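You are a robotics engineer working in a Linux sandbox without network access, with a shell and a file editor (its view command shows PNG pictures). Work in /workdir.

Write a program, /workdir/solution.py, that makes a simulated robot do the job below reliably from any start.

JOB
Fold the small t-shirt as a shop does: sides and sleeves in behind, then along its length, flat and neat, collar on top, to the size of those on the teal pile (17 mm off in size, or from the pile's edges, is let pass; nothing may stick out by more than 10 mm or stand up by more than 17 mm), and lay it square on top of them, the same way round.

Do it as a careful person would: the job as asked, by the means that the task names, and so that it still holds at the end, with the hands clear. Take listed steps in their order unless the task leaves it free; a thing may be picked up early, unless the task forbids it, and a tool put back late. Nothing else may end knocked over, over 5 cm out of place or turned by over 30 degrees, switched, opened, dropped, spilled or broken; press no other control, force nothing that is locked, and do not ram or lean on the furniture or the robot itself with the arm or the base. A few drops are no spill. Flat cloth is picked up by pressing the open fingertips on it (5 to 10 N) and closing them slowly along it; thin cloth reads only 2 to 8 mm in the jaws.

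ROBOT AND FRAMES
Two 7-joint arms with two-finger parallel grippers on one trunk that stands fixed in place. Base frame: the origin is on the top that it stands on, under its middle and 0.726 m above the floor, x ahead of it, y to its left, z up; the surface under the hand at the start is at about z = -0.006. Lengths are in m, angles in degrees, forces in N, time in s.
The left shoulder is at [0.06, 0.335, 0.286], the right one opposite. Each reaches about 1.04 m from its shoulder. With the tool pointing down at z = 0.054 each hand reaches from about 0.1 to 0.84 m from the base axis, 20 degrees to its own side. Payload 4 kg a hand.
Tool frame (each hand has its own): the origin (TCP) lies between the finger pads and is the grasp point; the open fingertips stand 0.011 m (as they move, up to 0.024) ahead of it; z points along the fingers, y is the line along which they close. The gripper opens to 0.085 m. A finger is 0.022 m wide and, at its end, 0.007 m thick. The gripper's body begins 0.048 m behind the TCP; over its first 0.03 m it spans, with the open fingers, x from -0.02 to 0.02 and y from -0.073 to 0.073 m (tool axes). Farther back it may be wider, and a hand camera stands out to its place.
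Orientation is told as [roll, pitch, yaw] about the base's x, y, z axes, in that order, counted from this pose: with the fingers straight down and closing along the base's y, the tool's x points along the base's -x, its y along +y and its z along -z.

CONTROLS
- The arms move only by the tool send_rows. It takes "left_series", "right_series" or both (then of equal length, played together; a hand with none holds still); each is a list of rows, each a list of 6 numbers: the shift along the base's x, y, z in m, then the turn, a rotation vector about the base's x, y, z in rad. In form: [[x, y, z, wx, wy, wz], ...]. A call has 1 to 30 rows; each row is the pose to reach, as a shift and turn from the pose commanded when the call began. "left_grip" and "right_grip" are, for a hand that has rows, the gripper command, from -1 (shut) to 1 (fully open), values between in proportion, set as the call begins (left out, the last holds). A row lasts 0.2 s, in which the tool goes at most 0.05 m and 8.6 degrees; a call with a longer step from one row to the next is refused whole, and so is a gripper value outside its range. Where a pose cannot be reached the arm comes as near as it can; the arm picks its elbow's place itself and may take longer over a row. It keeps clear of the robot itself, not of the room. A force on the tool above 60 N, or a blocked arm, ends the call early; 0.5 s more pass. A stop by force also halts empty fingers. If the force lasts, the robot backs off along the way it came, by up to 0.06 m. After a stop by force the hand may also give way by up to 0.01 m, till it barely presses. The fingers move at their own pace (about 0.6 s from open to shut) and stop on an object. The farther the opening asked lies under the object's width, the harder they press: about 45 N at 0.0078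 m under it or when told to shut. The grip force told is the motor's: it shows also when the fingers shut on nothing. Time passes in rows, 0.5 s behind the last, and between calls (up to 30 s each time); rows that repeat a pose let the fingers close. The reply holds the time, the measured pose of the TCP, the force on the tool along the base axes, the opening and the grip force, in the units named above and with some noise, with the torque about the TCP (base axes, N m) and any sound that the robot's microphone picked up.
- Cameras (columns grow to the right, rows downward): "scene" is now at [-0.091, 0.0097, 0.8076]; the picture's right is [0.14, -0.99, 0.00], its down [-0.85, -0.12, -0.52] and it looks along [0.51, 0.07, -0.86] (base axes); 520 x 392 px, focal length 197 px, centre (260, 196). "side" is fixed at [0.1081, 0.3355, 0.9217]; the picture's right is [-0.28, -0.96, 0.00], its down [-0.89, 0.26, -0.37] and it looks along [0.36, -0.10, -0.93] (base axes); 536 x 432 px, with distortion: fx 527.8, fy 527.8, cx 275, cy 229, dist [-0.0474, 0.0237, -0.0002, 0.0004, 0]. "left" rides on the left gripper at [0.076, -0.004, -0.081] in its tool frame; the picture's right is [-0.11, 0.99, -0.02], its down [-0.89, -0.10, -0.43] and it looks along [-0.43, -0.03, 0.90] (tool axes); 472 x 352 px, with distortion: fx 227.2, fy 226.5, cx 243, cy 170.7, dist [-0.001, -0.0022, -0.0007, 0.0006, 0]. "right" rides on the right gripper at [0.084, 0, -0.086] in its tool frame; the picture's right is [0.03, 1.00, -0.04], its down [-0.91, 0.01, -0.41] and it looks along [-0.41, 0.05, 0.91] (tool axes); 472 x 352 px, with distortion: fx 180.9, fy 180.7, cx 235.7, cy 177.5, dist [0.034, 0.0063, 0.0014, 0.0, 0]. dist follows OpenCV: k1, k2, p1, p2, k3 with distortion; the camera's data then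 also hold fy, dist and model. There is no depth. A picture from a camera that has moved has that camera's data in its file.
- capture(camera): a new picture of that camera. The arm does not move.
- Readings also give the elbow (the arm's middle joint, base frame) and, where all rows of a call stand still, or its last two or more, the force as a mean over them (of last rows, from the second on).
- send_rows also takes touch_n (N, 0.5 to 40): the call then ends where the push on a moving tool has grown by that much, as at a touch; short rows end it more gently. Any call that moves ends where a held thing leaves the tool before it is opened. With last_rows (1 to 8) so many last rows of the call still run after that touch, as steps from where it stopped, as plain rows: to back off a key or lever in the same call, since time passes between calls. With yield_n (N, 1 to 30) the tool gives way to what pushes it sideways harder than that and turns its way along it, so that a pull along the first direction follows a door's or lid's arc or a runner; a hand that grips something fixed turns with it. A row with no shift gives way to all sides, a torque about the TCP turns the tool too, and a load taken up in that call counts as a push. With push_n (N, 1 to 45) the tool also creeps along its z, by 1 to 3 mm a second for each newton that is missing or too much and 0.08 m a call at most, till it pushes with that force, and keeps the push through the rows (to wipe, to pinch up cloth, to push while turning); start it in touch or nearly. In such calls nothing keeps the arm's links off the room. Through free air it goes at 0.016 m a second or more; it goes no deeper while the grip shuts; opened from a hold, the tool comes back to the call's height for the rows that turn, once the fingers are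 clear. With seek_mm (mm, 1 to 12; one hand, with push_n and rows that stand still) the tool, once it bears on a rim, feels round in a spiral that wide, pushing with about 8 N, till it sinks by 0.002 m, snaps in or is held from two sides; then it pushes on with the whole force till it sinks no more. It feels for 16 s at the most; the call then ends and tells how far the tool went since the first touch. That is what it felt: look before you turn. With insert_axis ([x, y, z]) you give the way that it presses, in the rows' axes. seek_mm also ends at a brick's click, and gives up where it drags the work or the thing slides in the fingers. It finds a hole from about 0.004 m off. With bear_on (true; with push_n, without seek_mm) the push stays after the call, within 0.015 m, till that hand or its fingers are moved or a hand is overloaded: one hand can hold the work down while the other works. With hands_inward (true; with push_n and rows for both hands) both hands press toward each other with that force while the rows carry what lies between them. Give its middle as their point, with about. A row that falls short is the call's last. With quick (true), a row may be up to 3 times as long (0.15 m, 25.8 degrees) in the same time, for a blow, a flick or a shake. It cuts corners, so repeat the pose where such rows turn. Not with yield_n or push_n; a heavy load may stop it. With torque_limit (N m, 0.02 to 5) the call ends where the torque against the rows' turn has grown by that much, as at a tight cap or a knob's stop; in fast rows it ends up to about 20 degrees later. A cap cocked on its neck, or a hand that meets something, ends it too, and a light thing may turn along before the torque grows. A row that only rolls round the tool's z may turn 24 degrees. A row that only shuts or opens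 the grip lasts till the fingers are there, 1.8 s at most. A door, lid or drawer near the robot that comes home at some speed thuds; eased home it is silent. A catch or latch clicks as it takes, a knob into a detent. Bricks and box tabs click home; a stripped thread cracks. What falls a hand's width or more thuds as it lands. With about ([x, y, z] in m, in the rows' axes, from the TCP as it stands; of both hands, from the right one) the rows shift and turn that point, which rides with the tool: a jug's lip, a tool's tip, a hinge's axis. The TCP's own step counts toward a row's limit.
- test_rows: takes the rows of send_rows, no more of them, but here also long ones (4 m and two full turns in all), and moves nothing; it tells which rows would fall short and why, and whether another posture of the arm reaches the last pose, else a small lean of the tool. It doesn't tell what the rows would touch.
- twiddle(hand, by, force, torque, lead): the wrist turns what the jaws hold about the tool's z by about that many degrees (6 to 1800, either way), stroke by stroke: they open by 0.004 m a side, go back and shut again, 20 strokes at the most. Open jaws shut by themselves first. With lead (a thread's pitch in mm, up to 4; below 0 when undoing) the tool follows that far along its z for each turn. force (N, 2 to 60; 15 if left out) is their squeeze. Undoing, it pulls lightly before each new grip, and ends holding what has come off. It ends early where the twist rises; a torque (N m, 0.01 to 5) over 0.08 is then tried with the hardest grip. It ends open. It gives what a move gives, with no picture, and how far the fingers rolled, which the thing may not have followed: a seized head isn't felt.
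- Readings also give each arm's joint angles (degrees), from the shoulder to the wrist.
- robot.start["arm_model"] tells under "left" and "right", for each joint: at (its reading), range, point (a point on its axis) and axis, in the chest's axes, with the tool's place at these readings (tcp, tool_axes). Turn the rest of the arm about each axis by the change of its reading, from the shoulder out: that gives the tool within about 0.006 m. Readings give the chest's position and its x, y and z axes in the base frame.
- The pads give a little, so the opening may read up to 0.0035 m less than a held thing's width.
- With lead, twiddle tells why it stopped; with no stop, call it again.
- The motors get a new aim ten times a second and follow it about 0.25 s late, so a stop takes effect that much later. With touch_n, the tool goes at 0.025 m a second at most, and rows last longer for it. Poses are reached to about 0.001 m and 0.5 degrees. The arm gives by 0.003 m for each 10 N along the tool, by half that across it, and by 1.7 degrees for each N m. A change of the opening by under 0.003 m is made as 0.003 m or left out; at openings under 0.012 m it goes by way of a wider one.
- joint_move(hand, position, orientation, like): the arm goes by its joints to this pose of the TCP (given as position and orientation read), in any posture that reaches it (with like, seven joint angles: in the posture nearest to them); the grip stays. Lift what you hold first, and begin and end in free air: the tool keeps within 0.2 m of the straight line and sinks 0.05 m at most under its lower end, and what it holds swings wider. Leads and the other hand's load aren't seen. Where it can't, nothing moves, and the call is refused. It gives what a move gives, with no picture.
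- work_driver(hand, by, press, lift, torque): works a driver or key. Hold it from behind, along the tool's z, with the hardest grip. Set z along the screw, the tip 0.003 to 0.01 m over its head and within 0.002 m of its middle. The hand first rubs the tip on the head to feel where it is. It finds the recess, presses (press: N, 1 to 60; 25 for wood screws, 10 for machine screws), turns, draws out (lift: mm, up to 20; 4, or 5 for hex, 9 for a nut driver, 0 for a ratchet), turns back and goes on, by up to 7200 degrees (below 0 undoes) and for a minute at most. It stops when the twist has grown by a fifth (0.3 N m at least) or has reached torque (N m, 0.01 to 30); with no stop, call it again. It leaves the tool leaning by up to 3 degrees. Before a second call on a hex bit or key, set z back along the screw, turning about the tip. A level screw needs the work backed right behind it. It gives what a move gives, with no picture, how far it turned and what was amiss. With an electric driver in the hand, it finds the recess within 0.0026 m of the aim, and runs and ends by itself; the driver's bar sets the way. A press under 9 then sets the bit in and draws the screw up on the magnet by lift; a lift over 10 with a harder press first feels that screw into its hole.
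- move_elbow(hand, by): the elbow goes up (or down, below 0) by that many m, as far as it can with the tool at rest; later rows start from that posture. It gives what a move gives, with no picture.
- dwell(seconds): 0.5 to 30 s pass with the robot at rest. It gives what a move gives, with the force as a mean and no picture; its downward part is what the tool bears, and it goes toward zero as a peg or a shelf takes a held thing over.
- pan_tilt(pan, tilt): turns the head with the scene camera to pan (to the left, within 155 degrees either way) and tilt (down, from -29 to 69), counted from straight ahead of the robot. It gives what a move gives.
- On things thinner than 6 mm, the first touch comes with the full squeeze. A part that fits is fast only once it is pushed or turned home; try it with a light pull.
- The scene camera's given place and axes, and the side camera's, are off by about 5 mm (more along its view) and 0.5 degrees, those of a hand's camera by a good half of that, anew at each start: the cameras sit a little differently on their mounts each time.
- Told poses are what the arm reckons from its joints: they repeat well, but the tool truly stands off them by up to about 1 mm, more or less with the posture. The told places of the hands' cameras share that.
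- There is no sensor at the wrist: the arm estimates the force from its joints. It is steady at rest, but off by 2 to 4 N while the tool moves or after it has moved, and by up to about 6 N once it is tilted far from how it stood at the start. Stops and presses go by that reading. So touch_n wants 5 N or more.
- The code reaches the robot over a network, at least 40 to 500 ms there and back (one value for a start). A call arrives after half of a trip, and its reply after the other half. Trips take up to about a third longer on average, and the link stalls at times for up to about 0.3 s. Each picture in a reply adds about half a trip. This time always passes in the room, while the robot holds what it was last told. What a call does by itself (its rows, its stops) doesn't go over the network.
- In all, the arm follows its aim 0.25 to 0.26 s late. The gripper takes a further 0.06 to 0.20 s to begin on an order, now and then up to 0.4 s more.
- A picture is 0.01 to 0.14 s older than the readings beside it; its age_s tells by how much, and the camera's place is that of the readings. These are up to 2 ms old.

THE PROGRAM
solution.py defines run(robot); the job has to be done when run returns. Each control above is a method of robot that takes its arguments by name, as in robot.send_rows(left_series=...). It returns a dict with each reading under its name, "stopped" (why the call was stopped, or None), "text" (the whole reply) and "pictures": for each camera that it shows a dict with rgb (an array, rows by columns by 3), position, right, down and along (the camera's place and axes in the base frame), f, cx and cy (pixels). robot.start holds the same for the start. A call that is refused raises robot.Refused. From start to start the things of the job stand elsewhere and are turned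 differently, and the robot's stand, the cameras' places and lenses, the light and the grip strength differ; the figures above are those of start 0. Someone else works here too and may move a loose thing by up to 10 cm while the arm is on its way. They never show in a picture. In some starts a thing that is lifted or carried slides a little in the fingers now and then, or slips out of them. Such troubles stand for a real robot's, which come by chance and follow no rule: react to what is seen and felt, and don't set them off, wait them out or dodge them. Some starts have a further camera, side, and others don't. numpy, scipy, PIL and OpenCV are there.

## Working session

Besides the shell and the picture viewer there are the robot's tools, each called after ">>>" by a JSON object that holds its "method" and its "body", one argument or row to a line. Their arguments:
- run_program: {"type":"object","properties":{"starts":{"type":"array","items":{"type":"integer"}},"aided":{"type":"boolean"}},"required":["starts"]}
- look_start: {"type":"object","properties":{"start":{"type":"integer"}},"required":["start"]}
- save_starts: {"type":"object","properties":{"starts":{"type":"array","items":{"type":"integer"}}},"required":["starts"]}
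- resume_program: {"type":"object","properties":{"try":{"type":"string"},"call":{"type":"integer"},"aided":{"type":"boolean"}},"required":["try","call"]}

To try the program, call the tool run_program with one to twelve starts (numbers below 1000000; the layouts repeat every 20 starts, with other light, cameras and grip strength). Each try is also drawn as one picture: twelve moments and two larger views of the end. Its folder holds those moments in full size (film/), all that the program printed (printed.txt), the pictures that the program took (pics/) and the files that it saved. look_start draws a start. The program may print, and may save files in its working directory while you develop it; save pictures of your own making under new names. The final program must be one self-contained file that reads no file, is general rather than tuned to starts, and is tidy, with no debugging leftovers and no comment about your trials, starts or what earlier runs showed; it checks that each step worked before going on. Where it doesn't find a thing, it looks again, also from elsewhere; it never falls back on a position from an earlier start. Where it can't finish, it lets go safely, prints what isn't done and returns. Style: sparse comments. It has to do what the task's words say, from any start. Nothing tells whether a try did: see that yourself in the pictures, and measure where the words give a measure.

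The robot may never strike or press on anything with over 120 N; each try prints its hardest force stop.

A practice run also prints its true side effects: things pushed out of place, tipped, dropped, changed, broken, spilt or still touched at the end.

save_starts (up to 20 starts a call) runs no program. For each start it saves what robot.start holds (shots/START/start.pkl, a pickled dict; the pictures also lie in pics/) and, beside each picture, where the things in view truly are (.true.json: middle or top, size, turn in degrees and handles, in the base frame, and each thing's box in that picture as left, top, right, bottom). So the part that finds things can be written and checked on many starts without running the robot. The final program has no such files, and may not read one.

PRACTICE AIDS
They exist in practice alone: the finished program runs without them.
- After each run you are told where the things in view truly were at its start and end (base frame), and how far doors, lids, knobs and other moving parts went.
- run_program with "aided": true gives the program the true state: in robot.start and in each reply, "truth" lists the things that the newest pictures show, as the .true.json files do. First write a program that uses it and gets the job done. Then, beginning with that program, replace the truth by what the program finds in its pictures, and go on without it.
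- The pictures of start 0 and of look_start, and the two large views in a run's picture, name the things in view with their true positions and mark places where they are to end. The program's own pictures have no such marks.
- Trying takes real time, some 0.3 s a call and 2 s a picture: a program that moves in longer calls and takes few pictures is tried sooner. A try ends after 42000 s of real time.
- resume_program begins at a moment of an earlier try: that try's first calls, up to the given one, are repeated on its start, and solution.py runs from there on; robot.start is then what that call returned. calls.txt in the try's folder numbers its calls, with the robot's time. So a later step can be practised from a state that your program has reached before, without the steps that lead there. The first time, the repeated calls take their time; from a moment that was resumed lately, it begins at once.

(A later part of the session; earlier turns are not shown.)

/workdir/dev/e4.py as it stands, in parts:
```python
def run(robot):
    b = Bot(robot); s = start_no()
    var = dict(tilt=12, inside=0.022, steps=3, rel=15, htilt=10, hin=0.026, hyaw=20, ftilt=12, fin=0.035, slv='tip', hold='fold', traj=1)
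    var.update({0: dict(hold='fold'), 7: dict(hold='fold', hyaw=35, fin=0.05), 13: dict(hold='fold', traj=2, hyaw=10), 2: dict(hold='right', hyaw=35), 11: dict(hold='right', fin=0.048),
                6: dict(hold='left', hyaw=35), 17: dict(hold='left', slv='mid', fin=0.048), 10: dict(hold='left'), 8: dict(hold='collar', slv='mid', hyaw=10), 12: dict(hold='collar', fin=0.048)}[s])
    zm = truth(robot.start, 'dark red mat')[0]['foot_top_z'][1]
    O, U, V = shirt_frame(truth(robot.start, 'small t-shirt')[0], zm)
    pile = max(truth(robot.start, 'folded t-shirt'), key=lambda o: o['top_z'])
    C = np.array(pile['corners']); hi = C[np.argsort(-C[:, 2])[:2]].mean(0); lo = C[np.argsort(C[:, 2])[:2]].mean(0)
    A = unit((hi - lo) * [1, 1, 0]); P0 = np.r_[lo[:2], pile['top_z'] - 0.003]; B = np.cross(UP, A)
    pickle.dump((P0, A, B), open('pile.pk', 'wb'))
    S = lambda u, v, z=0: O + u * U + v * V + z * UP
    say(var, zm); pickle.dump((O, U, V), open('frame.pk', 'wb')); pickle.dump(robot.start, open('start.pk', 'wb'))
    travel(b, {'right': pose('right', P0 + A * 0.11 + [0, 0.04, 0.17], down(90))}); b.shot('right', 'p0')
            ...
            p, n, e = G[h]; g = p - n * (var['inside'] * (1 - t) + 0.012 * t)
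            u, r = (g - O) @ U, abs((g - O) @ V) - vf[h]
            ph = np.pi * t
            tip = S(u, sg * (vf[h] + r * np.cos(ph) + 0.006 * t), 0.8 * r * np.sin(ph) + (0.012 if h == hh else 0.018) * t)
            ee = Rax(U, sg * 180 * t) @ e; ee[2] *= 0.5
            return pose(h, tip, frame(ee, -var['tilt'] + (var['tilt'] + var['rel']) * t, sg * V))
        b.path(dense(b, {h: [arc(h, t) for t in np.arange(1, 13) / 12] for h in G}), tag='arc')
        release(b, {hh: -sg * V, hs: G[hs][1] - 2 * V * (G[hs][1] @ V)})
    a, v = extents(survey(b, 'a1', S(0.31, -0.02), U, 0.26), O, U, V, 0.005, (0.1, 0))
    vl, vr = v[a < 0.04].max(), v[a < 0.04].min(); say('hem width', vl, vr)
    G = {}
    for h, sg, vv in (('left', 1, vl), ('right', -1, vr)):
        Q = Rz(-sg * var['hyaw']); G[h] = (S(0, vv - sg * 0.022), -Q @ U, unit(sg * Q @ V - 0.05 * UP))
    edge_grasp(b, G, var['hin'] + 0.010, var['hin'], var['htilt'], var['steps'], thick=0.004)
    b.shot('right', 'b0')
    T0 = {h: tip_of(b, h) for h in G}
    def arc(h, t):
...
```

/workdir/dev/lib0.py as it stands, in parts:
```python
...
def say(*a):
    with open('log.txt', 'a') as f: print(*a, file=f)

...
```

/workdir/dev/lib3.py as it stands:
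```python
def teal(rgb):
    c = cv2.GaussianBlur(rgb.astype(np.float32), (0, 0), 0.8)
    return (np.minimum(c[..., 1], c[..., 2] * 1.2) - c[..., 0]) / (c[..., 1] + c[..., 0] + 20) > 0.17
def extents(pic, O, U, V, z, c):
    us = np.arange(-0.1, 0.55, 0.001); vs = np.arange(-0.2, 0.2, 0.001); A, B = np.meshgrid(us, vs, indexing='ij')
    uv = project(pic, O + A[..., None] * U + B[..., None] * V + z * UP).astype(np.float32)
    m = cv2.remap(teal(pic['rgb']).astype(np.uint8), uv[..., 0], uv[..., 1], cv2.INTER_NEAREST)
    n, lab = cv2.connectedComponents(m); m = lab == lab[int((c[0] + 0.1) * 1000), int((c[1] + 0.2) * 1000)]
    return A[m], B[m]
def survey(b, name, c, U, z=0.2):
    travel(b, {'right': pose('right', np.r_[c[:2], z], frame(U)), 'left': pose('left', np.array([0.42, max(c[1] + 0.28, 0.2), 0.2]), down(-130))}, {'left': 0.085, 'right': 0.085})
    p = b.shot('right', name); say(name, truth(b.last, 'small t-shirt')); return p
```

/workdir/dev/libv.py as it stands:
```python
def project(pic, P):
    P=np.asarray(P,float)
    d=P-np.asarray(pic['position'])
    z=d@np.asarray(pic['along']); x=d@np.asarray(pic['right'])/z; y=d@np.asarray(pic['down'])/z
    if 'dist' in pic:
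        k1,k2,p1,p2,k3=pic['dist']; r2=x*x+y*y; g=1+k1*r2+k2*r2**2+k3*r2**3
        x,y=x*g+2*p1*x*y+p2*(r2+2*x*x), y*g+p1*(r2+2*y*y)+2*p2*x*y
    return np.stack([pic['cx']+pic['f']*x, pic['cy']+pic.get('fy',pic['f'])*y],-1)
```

>>> {"method": "run_program", "body": {
  "starts": [0,7,13,2,11,6,17,10,8,12],
  "aided": true
}}

```text
start 0: the program crashed; ended at 41 s after 19 calls; force stops 0; side effects: none; picture: runs/006_start0/film.png
truly, at the start (base frame, m): small t-shirt middle [0.431, 0.106, 0.0], its own corners (two of the hem, then the upper outer ends) [[0.255, -0.119, 0.0], [0.162, 0.201, 0.0], [0.47, 0.38, 0.001], [0.611, -0.104, 0.001]], the middle of its top edge [0.625, 0.163, 0.0], 100% lying open; easter banner middle [0.387, 0.481, 0.067], turned -72.0 degrees; checked napkin middle [0.544, 0.618, 0.005], its own corners [[0.436, 0.724, -0.005], [0.464, 0.51, -0.005], [0.65, 0.5, -0.005], [0.615, 0.733, -0.005]], 48% lying open; banner block middle [0.379, 0.507, 0.006], turned -72.0 degrees; dark red mat middle [0.438, 0.126, -0.004], turned -85.0 degrees; plaster lamb middle [0.25, 0.495, 0.034], turned -160.0 degrees; square basket middle [0.28, 0.69, 0.009], turned -85.0 degrees; folded t-shirt middle [0.398, -0.35, 0.024]
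truly, at the end (base frame, m): small t-shirt middle [0.419, 0.14, 0.003], its own corners (two of the hem, then the upper outer ends) [[0.213, 0.025, 0.016], [0.161, 0.201, 0.0], [0.47, 0.38, 0.003], [0.506, 0.205, 0.012]], the middle of its top edge [0.624, 0.161, 0.0], 78% lying open; dark red mat middle [0.438, 0.126, -0.004], turned -85.0 degrees; easter banner middle [0.387, 0.481, 0.067], turned -72.0 degrees; banner block middle [0.379, 0.507, 0.006], turned -72.0 degrees; plaster lamb middle [0.25, 0.495, 0.034], turned -160.0 degrees; checked napkin middle [0.544, 0.618, 0.005], its own corners [[0.436, 0.724, -0.005], [0.464, 0.51, -0.005], [0.65, 0.5, -0.005], [0.615, 0.733, -0.005]], 48% lying open
Traceback (most recent call last):
  File "solution.py", line 192, in run
    edge_grasp(b, G, 0.032, var['inside'], var['tilt'], var['steps'])
    ~~~~~~~~~~^^^^^^^^^^^^^^^^^^^^^^^^^^^^^^^^^^^^^^^^^^^^^^^^^^^^^^^
  File "solution.py", line 135, in edge_grasp
    b.path({h: [at(h, w, z) for z in (0.03, 0.015, 0.007, 0.003, 0.0, -press)] for h in G}, tag='down')
    ~~~~~~^^^^^^^^^^^^^^^^^^^^^^^^^^^^^^^^^^^^^^^^^^^^^^^^^^^^^^^^^^^^^^^^^^^^^^^^^^^^^^^^^^^^^^^^^^^^^
  File "solution.py", line 46, in path
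    r = s.call('send_rows', **a)
  File "solution.py", line 28, in call
    r = getattr(s.r, name)(**k); s.n += 1
Refused: row 1 steps farther than a row can; nothing moved

start 7: the program crashed; ended at 44 s after 20 calls; force stops 0; side effects: none; picture: runs/006_start7/film.png
truly, at the start (base frame, m): small t-shirt middle [0.444, 0.017, -0.002], its own corners (two of the hem, then the upper outer ends) [[0.245, -0.188, -0.003], [0.186, 0.14, -0.002], [0.512, 0.285, -0.002], [0.601, -0.211, -0.002]], the middle of its top edge [0.643, 0.053, -0.003], 100% lying open; easter banner middle [0.415, 0.363, 0.065], turned -93.0 degrees; dark red mat middle [0.46, -0.01, -0.006], turned -84.0 degrees; banner block middle [0.416, 0.391, 0.004], turned -93.0 degrees; plaster lamb middle [0.279, 0.363, 0.032], turned -177.0 degrees; folded t-shirt middle [0.406, -0.476, 0.021]; folded t-shirt middle [0.414, -0.478, 0.001]
truly, at the end (base frame, m): small t-shirt middle [0.436, 0.052, 0.0], its own corners (two of the hem, then the upper outer ends) [[0.219, -0.047, 0.009], [0.186, 0.14, -0.003], [0.512, 0.285, 0.0], [0.531, 0.105, 0.013]], the middle of its top edge [0.642, 0.051, -0.003], 78% lying open; dark red mat middle [0.46, -0.01, -0.006], turned -84.0 degrees; easter banner middle [0.415, 0.363, 0.065], turned -93.0 degrees; banner block middle [0.416, 0.391, 0.004], turned -93.0 degrees; plaster lamb middle [0.279, 0.363, 0.032], turned -177.0 degrees; checked napkin middle [0.574, 0.487, 0.003], its own corners [[0.467, 0.594, -0.008], [0.493, 0.38, -0.008], [0.678, 0.367, -0.008], [0.647, 0.601, -0.008]], 48% lying open
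Traceback (most recent call last):
  File "solution.py", line 192, in run
    edge_grasp(b, G, 0.032, var['inside'], var['tilt'], var['steps'])
    ~~~~~~~~~~^^^^^^^^^^^^^^^^^^^^^^^^^^^^^^^^^^^^^^^^^^^^^^^^^^^^^^^
  File "solution.py", line 135, in edge_grasp
    b.path({h: [at(h, w, z) for z in (0.03, 0.015, 0.007, 0.003, 0.0, -press)] for h in G}, tag='down')
    ~~~~~~^^^^^^^^^^^^^^^^^^^^^^^^^^^^^^^^^^^^^^^^^^^^^^^^^^^^^^^^^^^^^^^^^^^^^^^^^^^^^^^^^^^^^^^^^^^^^
  File "solution.py", line 46, in path
    r = s.call('send_rows', **a)
  File "solution.py", line 28, in call
    r = getattr(s.r, name)(**k); s.n += 1
Refused: row 1 steps farther than a row can; nothing moved

start 13: the program crashed; ended at 51 s after 20 calls; force stops 0; side effects: none; picture: runs/006_start13/film.png
truly, at the start (base frame, m): small t-shirt middle [0.452, 0.011, 0.006], its own corners (two of the hem, then the upper outer ends) [[0.225, -0.162, 0.005], [0.216, 0.171, 0.006], [0.56, 0.266, 0.006], [0.574, -0.238, 0.006]], the middle of its top edge [0.655, 0.016, 0.005], 100% lying open; easter banner middle [0.457, 0.389, 0.073], turned -97.0 degrees; dark red mat middle [0.458, 0.012, 0.002], turned -92.0 degrees; banner block middle [0.46, 0.417, 0.012], turned -97.0 degrees; plaster lamb middle [0.342, 0.423, 0.04], turned 167.0 degrees; folded t-shirt middle [0.315, -0.413, 0.029]; checked napkin middle [0.654, 0.481, 0.011], its own corners [[0.568, 0.606, 0.0], [0.555, 0.39, 0.0], [0.736, 0.346, 0.0], [0.746, 0.581, 0.0]], 48% lying open; folded t-shirt middle [0.32, -0.42, 0.009]; square basket middle [0.423, 0.588, 0.015], turned -94.0 degrees
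truly, at the end (base frame, m): small t-shirt middle [0.45, 0.047, 0.008], its own corners (two of the hem, then the upper outer ends) [[0.221, -0.017, 0.015], [0.216, 0.17, 0.007], [0.56, 0.266, 0.007], [0.545, 0.08, 0.029]], the middle of its top edge [0.654, 0.016, 0.005], 78% lying open; dark red mat middle [0.458, 0.012, 0.002], turned -92.0 degrees; easter banner middle [0.457, 0.389, 0.073], turned -97.0 degrees; banner block middle [0.46, 0.417, 0.012], turned -97.0 degrees; plaster lamb middle [0.342, 0.423, 0.04], turned 167.0 degrees; checked napkin middle [0.654, 0.481, 0.011], its own corners [[0.568, 0.606, 0.0], [0.555, 0.39, 0.0], [0.736, 0.346, 0.0], [0.746, 0.581, 0.0]], 48% lying open
Traceback (most recent call last):
  File "solution.py", line 192, in run
    edge_grasp(b, G, 0.032, var['inside'], var['tilt'], var['steps'])
    ~~~~~~~~~~^^^^^^^^^^^^^^^^^^^^^^^^^^^^^^^^^^^^^^^^^^^^^^^^^^^^^^^
  File "solution.py", line 135, in edge_grasp
    b.path({h: [at(h, w, z) for z in (0.03, 0.015, 0.007, 0.003, 0.0, -press)] for h in G}, tag='down')
    ~~~~~~^^^^^^^^^^^^^^^^^^^^^^^^^^^^^^^^^^^^^^^^^^^^^^^^^^^^^^^^^^^^^^^^^^^^^^^^^^^^^^^^^^^^^^^^^^^^^
  File "solution.py", line 46, in path
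    r = s.call('send_rows', **a)
  File "solution.py", line 28, in call
    r = getattr(s.r, name)(**k); s.n += 1
Refused: row 1 steps farther than a row can; nothing moved

start 2: the program crashed; ended at 45 s after 19 calls; force stops 0; side effects: none; picture: runs/006_start2/film.png
truly, at the start (base frame, m): small t-shirt middle [0.423, 0.158, 0.003], its own corners (two of the hem, then the upper outer ends) [[0.218, -0.041, 0.003], [0.169, 0.289, 0.003], [0.499, 0.424, 0.004], [0.573, -0.075, 0.004]], the middle of its top edge [0.623, 0.188, 0.003], 100% lying open; easter banner middle [0.403, 0.506, 0.07], turned -100.0 degrees; dark red mat middle [0.401, 0.126, -0.001], turned -88.0 degrees; banner block middle [0.407, 0.533, 0.009], turned -100.0 degrees; plaster lamb middle [0.281, 0.508, 0.037], turned -136.0 degrees; checked napkin middle [0.584, 0.614, 0.009], its own corners [[0.484, 0.727, -0.002], [0.497, 0.512, -0.002], [0.681, 0.489, -0.002], [0.663, 0.724, -0.002]], 48% lying open; square basket middle [0.329, 0.707, 0.012], turned -81.0 degrees; folded t-shirt middle [0.458, -0.336, 0.027]; folded t-shirt middle [0.46, -0.344, 0.007]
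truly, at the end (base frame, m): small t-shirt middle [0.415, 0.194, 0.006], its own corners (two of the hem, then the upper outer ends) [[0.198, 0.108, 0.016], [0.169, 0.289, 0.004], [0.499, 0.424, 0.005], [0.51, 0.24, 0.021]], the middle of its top edge [0.622, 0.186, 0.003], 77% lying open; dark red mat middle [0.401, 0.126, -0.001], turned -88.0 degrees; easter banner middle [0.403, 0.506, 0.07], turned -100.0 degrees; banner block middle [0.407, 0.533, 0.009], turned -100.0 degrees; plaster lamb middle [0.281, 0.508, 0.037], turned -136.0 degrees; checked napkin middle [0.584, 0.614, 0.009], its own corners [[0.484, 0.727, -0.002], [0.497, 0.512, -0.002], [0.681, 0.489, -0.002], [0.663, 0.724, -0.002]], 48% lying open
Traceback (most recent call last):
  File "solution.py", line 192, in run
    edge_grasp(b, G, 0.032, var['inside'], var['tilt'], var['steps'])
    ~~~~~~~~~~^^^^^^^^^^^^^^^^^^^^^^^^^^^^^^^^^^^^^^^^^^^^^^^^^^^^^^^
  File "solution.py", line 135, in edge_grasp
    b.path({h: [at(h, w, z) for z in (0.03, 0.015, 0.007, 0.003, 0.0, -press)] for h in G}, tag='down')
    ~~~~~~^^^^^^^^^^^^^^^^^^^^^^^^^^^^^^^^^^^^^^^^^^^^^^^^^^^^^^^^^^^^^^^^^^^^^^^^^^^^^^^^^^^^^^^^^^^^^
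  File "solution.py", line 46, in path
    r = s.call('send_rows', **a)
  File "solution.py", line 28, in call
    r = getattr(s.r, name)(**k); s.n += 1
Refused: row 1 steps farther than a row can; nothing moved

start 11: the program crashed; ended at 45 s after 19 calls; force stops 0; side effects: none; picture: runs/006_start11/film.png
truly, at the start (base frame, m): small t-shirt middle [0.466, 0.079, 0.0], its own corners (two of the hem, then the upper outer ends) [[0.226, -0.075, 0.0], [0.243, 0.257, 0.0], [0.594, 0.325, 0.001], [0.567, -0.179, 0.001]], the middle of its top edge [0.668, 0.068, 0.0], 100% lying open; easter banner middle [0.532, 0.454, 0.067], turned -49.0 degrees; banner block middle [0.514, 0.475, 0.006], turned -49.0 degrees; plaster lamb middle [0.372, 0.486, 0.034], turned 169.0 degrees; dark red mat middle [0.431, 0.1, -0.004], turned -98.0 degrees; folded t-shirt middle [0.429, -0.338, 0.024]; checked napkin middle [0.691, 0.552, 0.005], its own corners [[0.609, 0.68, -0.006], [0.589, 0.465, -0.006], [0.768, 0.414, -0.006], [0.786, 0.649, -0.006]], 48% lying open; folded t-shirt middle [0.435, -0.344, 0.004]; square basket middle [0.431, 0.679, 0.009], turned -80.0 degrees
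truly, at the end (base frame, m): small t-shirt middle [0.466, 0.114, 0.003], its own corners (two of the hem, then the upper outer ends) [[0.234, 0.071, 0.013], [0.243, 0.258, 0.001], [0.594, 0.324, 0.002], [0.562, 0.132, 0.017]], the middle of its top edge [0.667, 0.067, 0.0], 78% lying open; dark red mat middle [0.431, 0.1, -0.004], turned -98.0 degrees; easter banner middle [0.532, 0.454, 0.067], turned -49.0 degrees; banner block middle [0.514, 0.475, 0.006], turned -49.0 degrees; plaster lamb middle [0.372, 0.486, 0.034], turned 169.0 degrees; checked napkin middle [0.691, 0.552, 0.005], its own corners [[0.609, 0.68, -0.006], [0.589, 0.465, -0.006], [0.768, 0.414, -0.006], [0.786, 0.649, -0.006]], 48% lying open
Traceback (most recent call last):
  File "solution.py", line 192, in run
    edge_grasp(b, G, 0.032, var['inside'], var['tilt'], var['steps'])
    ~~~~~~~~~~^^^^^^^^^^^^^^^^^^^^^^^^^^^^^^^^^^^^^^^^^^^^^^^^^^^^^^^
  File "solution.py", line 135, in edge_grasp
    b.path({h: [at(h, w, z) for z in (0.03, 0.015, 0.007, 0.003, 0.0, -press)] for h in G}, tag='down')
    ~~~~~~^^^^^^^^^^^^^^^^^^^^^^^^^^^^^^^^^^^^^^^^^^^^^^^^^^^^^^^^^^^^^^^^^^^^^^^^^^^^^^^^^^^^^^^^^^^^^
  File "solution.py", line 46, in path
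    r = s.call('send_rows', **a)
  File "solution.py", line 28, in call
    r = getattr(s.r, name)(**k); s.n += 1
Refused: row 1 steps farther than a row can; nothing moved

start 6: the program crashed; ended at 44 s after 20 calls; force stops 0; side effects: none; picture: runs/006_start6/film.png
truly, at the start (base frame, m): small t-shirt middle [0.434, -0.099, -0.001], its own corners (two of the hem, then the upper outer ends) [[0.208, -0.273, -0.002], [0.196, 0.059, -0.001], [0.539, 0.157, -0.001], [0.557, -0.347, -0.001]], the middle of its top edge [0.636, -0.092, -0.002], 100% lying open; easter banner middle [0.476, 0.307, 0.066], turned -91.0 degrees; dark red mat middle [0.412, -0.078, -0.005], turned -93.0 degrees; banner block middle [0.477, 0.335, 0.005], turned -91.0 degrees; folded t-shirt middle [0.315, -0.518, 0.022]; plaster lamb middle [0.309, 0.318, 0.033], turned -167.0 degrees; folded t-shirt middle [0.321, -0.524, 0.002]; checked napkin middle [0.629, 0.393, 0.004], its own corners [[0.542, 0.517, -0.007], [0.531, 0.301, -0.007], [0.712, 0.258, -0.007], [0.72, 0.493, -0.007]], 48% lying open
truly, at the end (base frame, m): small t-shirt middle [0.43, -0.065, 0.001], its own corners (two of the hem, then the upper outer ends) [[0.205, -0.131, 0.007], [0.195, 0.058, -0.002], [0.538, 0.156, 0.002], [0.526, -0.033, 0.011]], the middle of its top edge [0.634, -0.093, -0.002], 78% lying open; dark red mat middle [0.412, -0.078, -0.005], turned -93.0 degrees; easter banner middle [0.476, 0.307, 0.066], turned -91.0 degrees; banner block middle [0.477, 0.335, 0.005], turned -91.0 degrees; plaster lamb middle [0.309, 0.318, 0.033], turned -167.0 degrees; checked napkin middle [0.629, 0.393, 0.004], its own corners [[0.542, 0.517, -0.007], [0.531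, 0.301, -0.007], [0.712, 0.258, -0.007], [0.72, 0.493, -0.007]], 48% lying open
Traceback (most recent call last):
  File "solution.py", line 192, in run
    edge_grasp(b, G, 0.032, var['inside'], var['tilt'], var['steps'])
    ~~~~~~~~~~^^^^^^^^^^^^^^^^^^^^^^^^^^^^^^^^^^^^^^^^^^^^^^^^^^^^^^^
  File "solution.py", line 135, in edge_grasp
    b.path({h: [at(h, w, z) for z in (0.03, 0.015, 0.007, 0.003, 0.0, -press)] for h in G}, tag='down')
    ~~~~~~^^^^^^^^^^^^^^^^^^^^^^^^^^^^^^^^^^^^^^^^^^^^^^^^^^^^^^^^^^^^^^^^^^^^^^^^^^^^^^^^^^^^^^^^^^^^^
  File "solution.py", line 46, in path
    r = s.call('send_rows', **a)
  File "solution.py", line 28, in call
    r = getattr(s.r, name)(**k); s.n += 1
Refused: row 1 steps farther than a row can; nothing moved

start 17: the program crashed; ended at 49 s after 20 calls; force stops 0; side effects: none; picture: runs/006_start17/film.png
truly, at the start (base frame, m): small t-shirt middle [0.411, -0.018, 0.004], its own corners (two of the hem, then the upper outer ends) [[0.166, -0.165, 0.003], [0.194, 0.167, 0.004], [0.547, 0.223, 0.005], [0.504, -0.28, 0.005]], the middle of its top edge [0.613, -0.035, 0.003], 100% lying open; folded t-shirt middle [0.386, -0.479, 0.027]; easter banner middle [0.447, 0.35, 0.071], turned -97.0 degrees; folded t-shirt middle [0.384, -0.487, 0.007]; dark red mat middle [0.378, -0.007, 0.0], turned -97.0 degrees; banner block middle [0.45, 0.378, 0.01], turned -97.0 degrees; plaster lamb middle [0.33, 0.391, 0.038], turned -176.0 degrees
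truly, at the end (base frame, m): small t-shirt middle [0.412, 0.014, 0.007], its own corners (two of the hem, then the upper outer ends) [[0.182, -0.034, 0.009], [0.194, 0.167, 0.004], [0.547, 0.224, 0.005], [0.491, 0.011, 0.027]], the middle of its top edge [0.613, -0.036, 0.003], 79% lying open; dark red mat middle [0.378, -0.007, 0.0], turned -97.0 degrees; easter banner middle [0.447, 0.35, 0.071], turned -97.0 degrees; banner block middle [0.45, 0.378, 0.01], turned -97.0 degrees; plaster lamb middle [0.33, 0.391, 0.038], turned -176.0 degrees
Traceback (most recent call last):
  File "solution.py", line 192, in run
    edge_grasp(b, G, 0.032, var['inside'], var['tilt'], var['steps'])
    ~~~~~~~~~~^^^^^^^^^^^^^^^^^^^^^^^^^^^^^^^^^^^^^^^^^^^^^^^^^^^^^^^
  File "solution.py", line 135, in edge_grasp
    b.path({h: [at(h, w, z) for z in (0.03, 0.015, 0.007, 0.003, 0.0, -press)] for h in G}, tag='down')
    ~~~~~~^^^^^^^^^^^^^^^^^^^^^^^^^^^^^^^^^^^^^^^^^^^^^^^^^^^^^^^^^^^^^^^^^^^^^^^^^^^^^^^^^^^^^^^^^^^^^
  File "solution.py", line 46, in path
    r = s.call('send_rows', **a)
  File "solution.py", line 28, in call
    r = getattr(s.r, name)(**k); s.n += 1
Refused: row 1 steps farther than a row can; nothing moved

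start 10: the program crashed; ended at 47 s after 20 calls; force stops 0; side effects: none; picture: runs/006_start10/film.png
truly, at the start (base frame, m): small t-shirt middle [0.472, -0.092, 0.003], its own corners (two of the hem, then the upper outer ends) [[0.288, -0.31, 0.002], [0.206, 0.012, 0.003], [0.52, 0.181, 0.003], [0.645, -0.308, 0.003]], the middle of its top edge [0.668, -0.042, 0.002], 100% lying open; easter banner middle [0.424, 0.296, 0.07], turned -83.0 degrees; banner block middle [0.42, 0.323, 0.009], turned -83.0 degrees; dark red mat middle [0.405, -0.069, -0.001], turned -85.0 degrees; plaster lamb middle [0.306, 0.314, 0.037], turned -173.0 degrees; folded t-shirt middle [0.476, -0.547, 0.026]; checked napkin middle [0.595, 0.432, 0.008], its own corners [[0.486, 0.538, -0.003], [0.515, 0.324, -0.003], [0.7, 0.314, -0.003], [0.666, 0.547, -0.003]], 48% lying open; folded t-shirt middle [0.479, -0.555, 0.006]
truly, at the end (base frame, m): small t-shirt middle [0.461, -0.057, 0.005], its own corners (two of the hem, then the upper outer ends) [[0.251, -0.164, 0.018], [0.205, 0.01, 0.002], [0.519, 0.179, 0.006], [0.552, 0.004, 0.021]], the middle of its top edge [0.666, -0.044, 0.002], 77% lying open; dark red mat middle [0.405, -0.069, -0.001], turned -85.0 degrees; easter banner middle [0.424, 0.296, 0.07], turned -83.0 degrees; banner block middle [0.42, 0.323, 0.009], turned -83.0 degrees; plaster lamb middle [0.306, 0.314, 0.037], turned -173.0 degrees; checked napkin middle [0.595, 0.432, 0.008], its own corners [[0.486, 0.538, -0.003], [0.515, 0.324, -0.003], [0.7, 0.314, -0.003], [0.666, 0.547, -0.003]], 48% lying open
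Traceback (most recent call last):
  File "solution.py", line 192, in run
    edge_grasp(b, G, 0.032, var['inside'], var['tilt'], var['steps'])
    ~~~~~~~~~~^^^^^^^^^^^^^^^^^^^^^^^^^^^^^^^^^^^^^^^^^^^^^^^^^^^^^^^
  File "solution.py", line 135, in edge_grasp
    b.path({h: [at(h, w, z) for z in (0.03, 0.015, 0.007, 0.003, 0.0, -press)] for h in G}, tag='down')
    ~~~~~~^^^^^^^^^^^^^^^^^^^^^^^^^^^^^^^^^^^^^^^^^^^^^^^^^^^^^^^^^^^^^^^^^^^^^^^^^^^^^^^^^^^^^^^^^^^^^
  File "solution.py", line 46, in path
    r = s.call('send_rows', **a)
  File "solution.py", line 28, in call
    r = getattr(s.r, name)(**k); s.n += 1
Refused: row 1 steps farther than a row can; nothing moved

start 8: the program crashed; ended at 50 s after 20 calls; force stops 0; side effects: none; picture: runs/006_start8/film.png
truly, at the start (base frame, m): small t-shirt middle [0.432, 0.025, 0.003], its own corners (two of the hem, then the upper outer ends) [[0.215, -0.16, 0.003], [0.187, 0.171, 0.003], [0.525, 0.286, 0.004], [0.567, -0.217, 0.004]], the middle of its top edge [0.634, 0.042, 0.003], 100% lying open; easter banner middle [0.471, 0.405, 0.07], turned -75.0 degrees; banner block middle [0.464, 0.432, 0.009], turned -75.0 degrees; dark red mat middle [0.41, 0.043, -0.001], turned -92.0 degrees; plaster lamb middle [0.313, 0.433, 0.037], turned 175.0 degrees; checked napkin middle [0.634, 0.505, 0.008], its own corners [[0.545, 0.628, -0.003], [0.537, 0.412, -0.003], [0.718, 0.371, -0.003], [0.723, 0.606, -0.003]], 48% lying open; folded t-shirt middle [0.487, -0.421, 0.027]; folded t-shirt middle [0.491, -0.428, 0.007]
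truly, at the end (base frame, m): small t-shirt middle [0.429, 0.056, 0.006], its own corners (two of the hem, then the upper outer ends) [[0.206, -0.02, 0.013], [0.187, 0.171, 0.005], [0.525, 0.287, 0.005], [0.534, 0.08, 0.019]], the middle of its top edge [0.633, 0.042, 0.003], 81% lying open; dark red mat middle [0.41, 0.043, -0.001], turned -92.0 degrees; easter banner middle [0.471, 0.405, 0.07], turned -75.0 degrees; banner block middle [0.464, 0.432, 0.009], turned -75.0 degrees; plaster lamb middle [0.313, 0.433, 0.037], turned 175.0 degrees
Traceback (most recent call last):
  File "solution.py", line 192, in run
    edge_grasp(b, G, 0.032, var['inside'], var['tilt'], var['steps'])
    ~~~~~~~~~~^^^^^^^^^^^^^^^^^^^^^^^^^^^^^^^^^^^^^^^^^^^^^^^^^^^^^^^
  File "solution.py", line 135, in edge_grasp
    b.path({h: [at(h, w, z) for z in (0.03, 0.015, 0.007, 0.003, 0.0, -press)] for h in G}, tag='down')
    ~~~~~~^^^^^^^^^^^^^^^^^^^^^^^^^^^^^^^^^^^^^^^^^^^^^^^^^^^^^^^^^^^^^^^^^^^^^^^^^^^^^^^^^^^^^^^^^^^^^
  File "solution.py", line 46, in path
    r = s.call('send_rows', **a)
  File "solution.py", line 28, in call
    r = getattr(s.r, name)(**k); s.n += 1
Refused: row 1 steps farther than a row can; nothing moved

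start 12: the program crashed; ended at 47 s after 20 calls; force stops 0; side effects: none; picture: runs/006_start12/film.png
truly, at the start (base frame, m): small t-shirt middle [0.477, 0.001, 0.002], its own corners (two of the hem, then the upper outer ends) [[0.244, -0.165, 0.001], [0.246, 0.168, 0.002], [0.592, 0.252, 0.002], [0.59, -0.252, 0.002]], the middle of its top edge [0.679, 0.0, 0.001], 100% lying open; easter banner middle [0.528, 0.364, 0.068], turned -77.0 degrees; banner block middle [0.522, 0.391, 0.007], turned -77.0 degrees; folded t-shirt middle [0.477, -0.436, 0.025]; dark red mat middle [0.443, 0.005, -0.003], turned -95.0 degrees; plaster lamb middle [0.358, 0.398, 0.035], turned -158.0 degrees; folded t-shirt middle [0.482, -0.443, 0.005]; checked napkin middle [0.689, 0.459, 0.007], its own corners [[0.606, 0.586, -0.004], [0.588, 0.371, -0.004], [0.767, 0.321, -0.004], [0.783, 0.556, -0.004]], 48% lying open; square basket middle [0.44, 0.576, 0.01], turned -91.0 degrees
truly, at the end (base frame, m): small t-shirt middle [0.474, 0.036, 0.004], its own corners (two of the hem, then the upper outer ends) [[0.245, -0.022, 0.011], [0.245, 0.168, 0.001], [0.591, 0.252, 0.005], [0.573, 0.068, 0.019]], the middle of its top edge [0.677, -0.002, 0.001], 78% lying open; dark red mat middle [0.443, 0.005, -0.003], turned -95.0 degrees; easter banner middle [0.528, 0.364, 0.068], turned -77.0 degrees; banner block middle [0.522, 0.391, 0.007], turned -77.0 degrees; plaster lamb middle [0.358, 0.398, 0.035], turned -158.0 degrees; checked napkin middle [0.689, 0.459, 0.007], its own corners [[0.606, 0.586, -0.004], [0.588, 0.371, -0.004], [0.767, 0.321, -0.004], [0.783, 0.556, -0.004]], 48% lying open
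Traceback (most recent call last):
  File "solution.py", line 192, in run
    edge_grasp(b, G, 0.032, var['inside'], var['tilt'], var['steps'])
    ~~~~~~~~~~^^^^^^^^^^^^^^^^^^^^^^^^^^^^^^^^^^^^^^^^^^^^^^^^^^^^^^^
  File "solution.py", line 135, in edge_grasp
    b.path({h: [at(h, w, z) for z in (0.03, 0.015, 0.007, 0.003, 0.0, -press)] for h in G}, tag='down')
    ~~~~~~^^^^^^^^^^^^^^^^^^^^^^^^^^^^^^^^^^^^^^^^^^^^^^^^^^^^^^^^^^^^^^^^^^^^^^^^^^^^^^^^^^^^^^^^^^^^^
  File "solution.py", line 46, in path
    r = s.call('send_rows', **a)
  File "solution.py", line 28, in call
    r = getattr(s.r, name)(**k); s.n += 1
Refused: row 1 steps farther than a row can; nothing moved
```

```bash
cd /workdir/runs; for s in 0 6 12; do tail -n 5 006_start$s/log.txt | sed -E 's/, /,/g; s/F=\[[^]]*\]//' | cut -c1-330; done; grep -h NOTE 006_*/log.txt | sed -E 's/[0-9.]+/N/g' | sort | uniq -c | cut -c1-300
```

```text
[17] t=38.5 off l p=[0.2214,0.0616,0.1121] o=[-14.9,0.1,15.9]  w=0.0204 g=0.1 q=[40,15,-16,140,-4,12,112] 
[17] t=38.5 off r p=[0.5069,0.216,0.1179] o=[7.9,9.5,-161.6]  w=0.0199 g=0.2 q=[61,64,19,36,-6,78,-34] 
NOTE 18 ['left hand out of reach,approached as far as the arm can: row 8 (row 8: the arm would meet the other arm; short by 0.005 m and 2.0 degrees)']
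[18] t=40.8 travel r p=[0.3956,0.2106,0.1031] o=[4.7,-3.1,-100.5]  w=0.0319 g=0.0 q=[62,56,4,54,3,71,19] 
[18] t=40.8 travel l p=[0.3037,0.1657,0.0996] o=[-6.6,12.2,75.7]  w=0.0324 g=0.1 q=[12,17,-12,140,-27,16,106] 
[18] t=41.2 off l p=[0.2196,-0.0904,0.1115] o=[-14.9,0.0,2.2]  w=0.0199 g=0.1 q=[36,34,-42,116,38,28,76] 
[18] t=41.2 off r p=[0.5383,-0.0065,0.1174] o=[15.0,0.1,-178.1]  w=0.0199 g=0.1 q=[23,60,-44,60,46,86,-61] 
NOTE 19 ['stops so far: 1','stopped in row 9 (left hand): the arm was blocked (arm near the other arm); the commanded pose is now the measured one']
[19] t=43.4 travel r p=[0.4434,0.0125,0.1048] o=[9.1,-11.1,-125.8]  w=0.0319 g=0.0 q=[22,58,-54,76,51,83,-26] stopped in row 9 (left hand): the arm was blocked (arm near the other arm); the commanded pose is now the measured one
[19] t=43.4 travel l p=[0.3107,-0.0189,0.1006] o=[-8.8,11.3,54.1]  w=0.0319 g=0.1 q=[23,32,-34,118,21,24,55] stopped in row 9 (left hand): the arm was blocked (arm near the other arm); the commanded pose is now the measured one
[18] t=42.6 off l p=[0.2624,0.0179,0.1127] o=[-15.2,0.0,-0.4]  w=0.0205 g=0.0 q=[0,42,-71,127,60,37,69] 
[18] t=42.6 off r p=[0.5829,0.0859,0.1184] o=[10.9,4.9,-179.1]  w=0.0205 g=0.1 q=[43,64,-1,36,13,85,-45] 
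NOTE 19 ['stops so far: 1','stopped in row 9 (left hand): the arm was blocked (arm near the other arm); the commanded pose is now the measured one']
[19] t=47.4 travel r p=[0.4874,0.1104,0.106] o=[9.6,-7.2,-126.3]  w=0.0323 g=0.1 q=[46,57,-12,53,20,78,-4] stopped in row 9 (left hand): the arm was blocked (arm near the other arm); the commanded pose is now the measured one
[19] t=47.4 travel l p=[0.3601,0.0857,0.1015] o=[-8.6,11.5,52.5]  w=0.0323 g=0.0 q=[22,25,-9,123,-19,26,114] stopped in row 9 (left hand): the arm was blocked (arm near the other arm); the commanded pose is now the measured one
      1 NOTE N ['left hand out of reach, approached as far as the arm can: row N (row N: the arm would meet the other arm; short by N m and N degrees)']
      1 NOTE N ['right hand out of reach, approached as far as the arm can: row N (row N: the arm would meet the other arm; short by N m and N degrees)', 'stops so far: N', 'stopped in row N (left hand): the arm was blocked (arm near the other arm); the commanded pose is now the measured one']
      3 NOTE N ['right hand out of reach, approached as far as the arm can: row N (row N: the arm would meet the other arm; short by N m and N degrees)']
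      5 NOTE N ['stops so far: N', 'stopped in row N (left hand): the arm was blocked (arm near the other arm); the commanded pose is now the measured one']
```

```bash
cd /workdir/dev && python3 - <<'E'
s=open('e4.py').read()
s=s.replace("    a, v = extents(survey(b, 'a1'","        if sg < 0: survey(b, 'a0', S(0.31, -0.02), U, 0.26)\n    a, v = extents(survey(b, 'a1'")
s=s.replace("def run(robot):","def main(robot):")
s+='''
def run(robot):
    import traceback
    try: main(robot)
    except Exception as e: say(traceback.format_exc()); print('FAILED', repr(e)[:80])
'''
open('e4.py','w').write(s)
E
cat lib0.py lib1.py lib2.py libv.py lib3.py e4.py > ../solution.py; python3 fake.py 0 7 2 11 6 17 10 8 12
```

```text
0 125.20000000000003
7 133.0
2 116.40000000000002
11 116.60000000000004
FAILED ValueError('zero-size array to reduction operation maximum which has no identity
6 72.60000000000001
17 120.00000000000003
10 119.20000000000005
FAILED ValueError('zero-size array to reduction operation maximum which has no identity
8 72.60000000000001
FAILED ValueError('zero-size array to reduction operation maximum which has no identity
12 72.8
```

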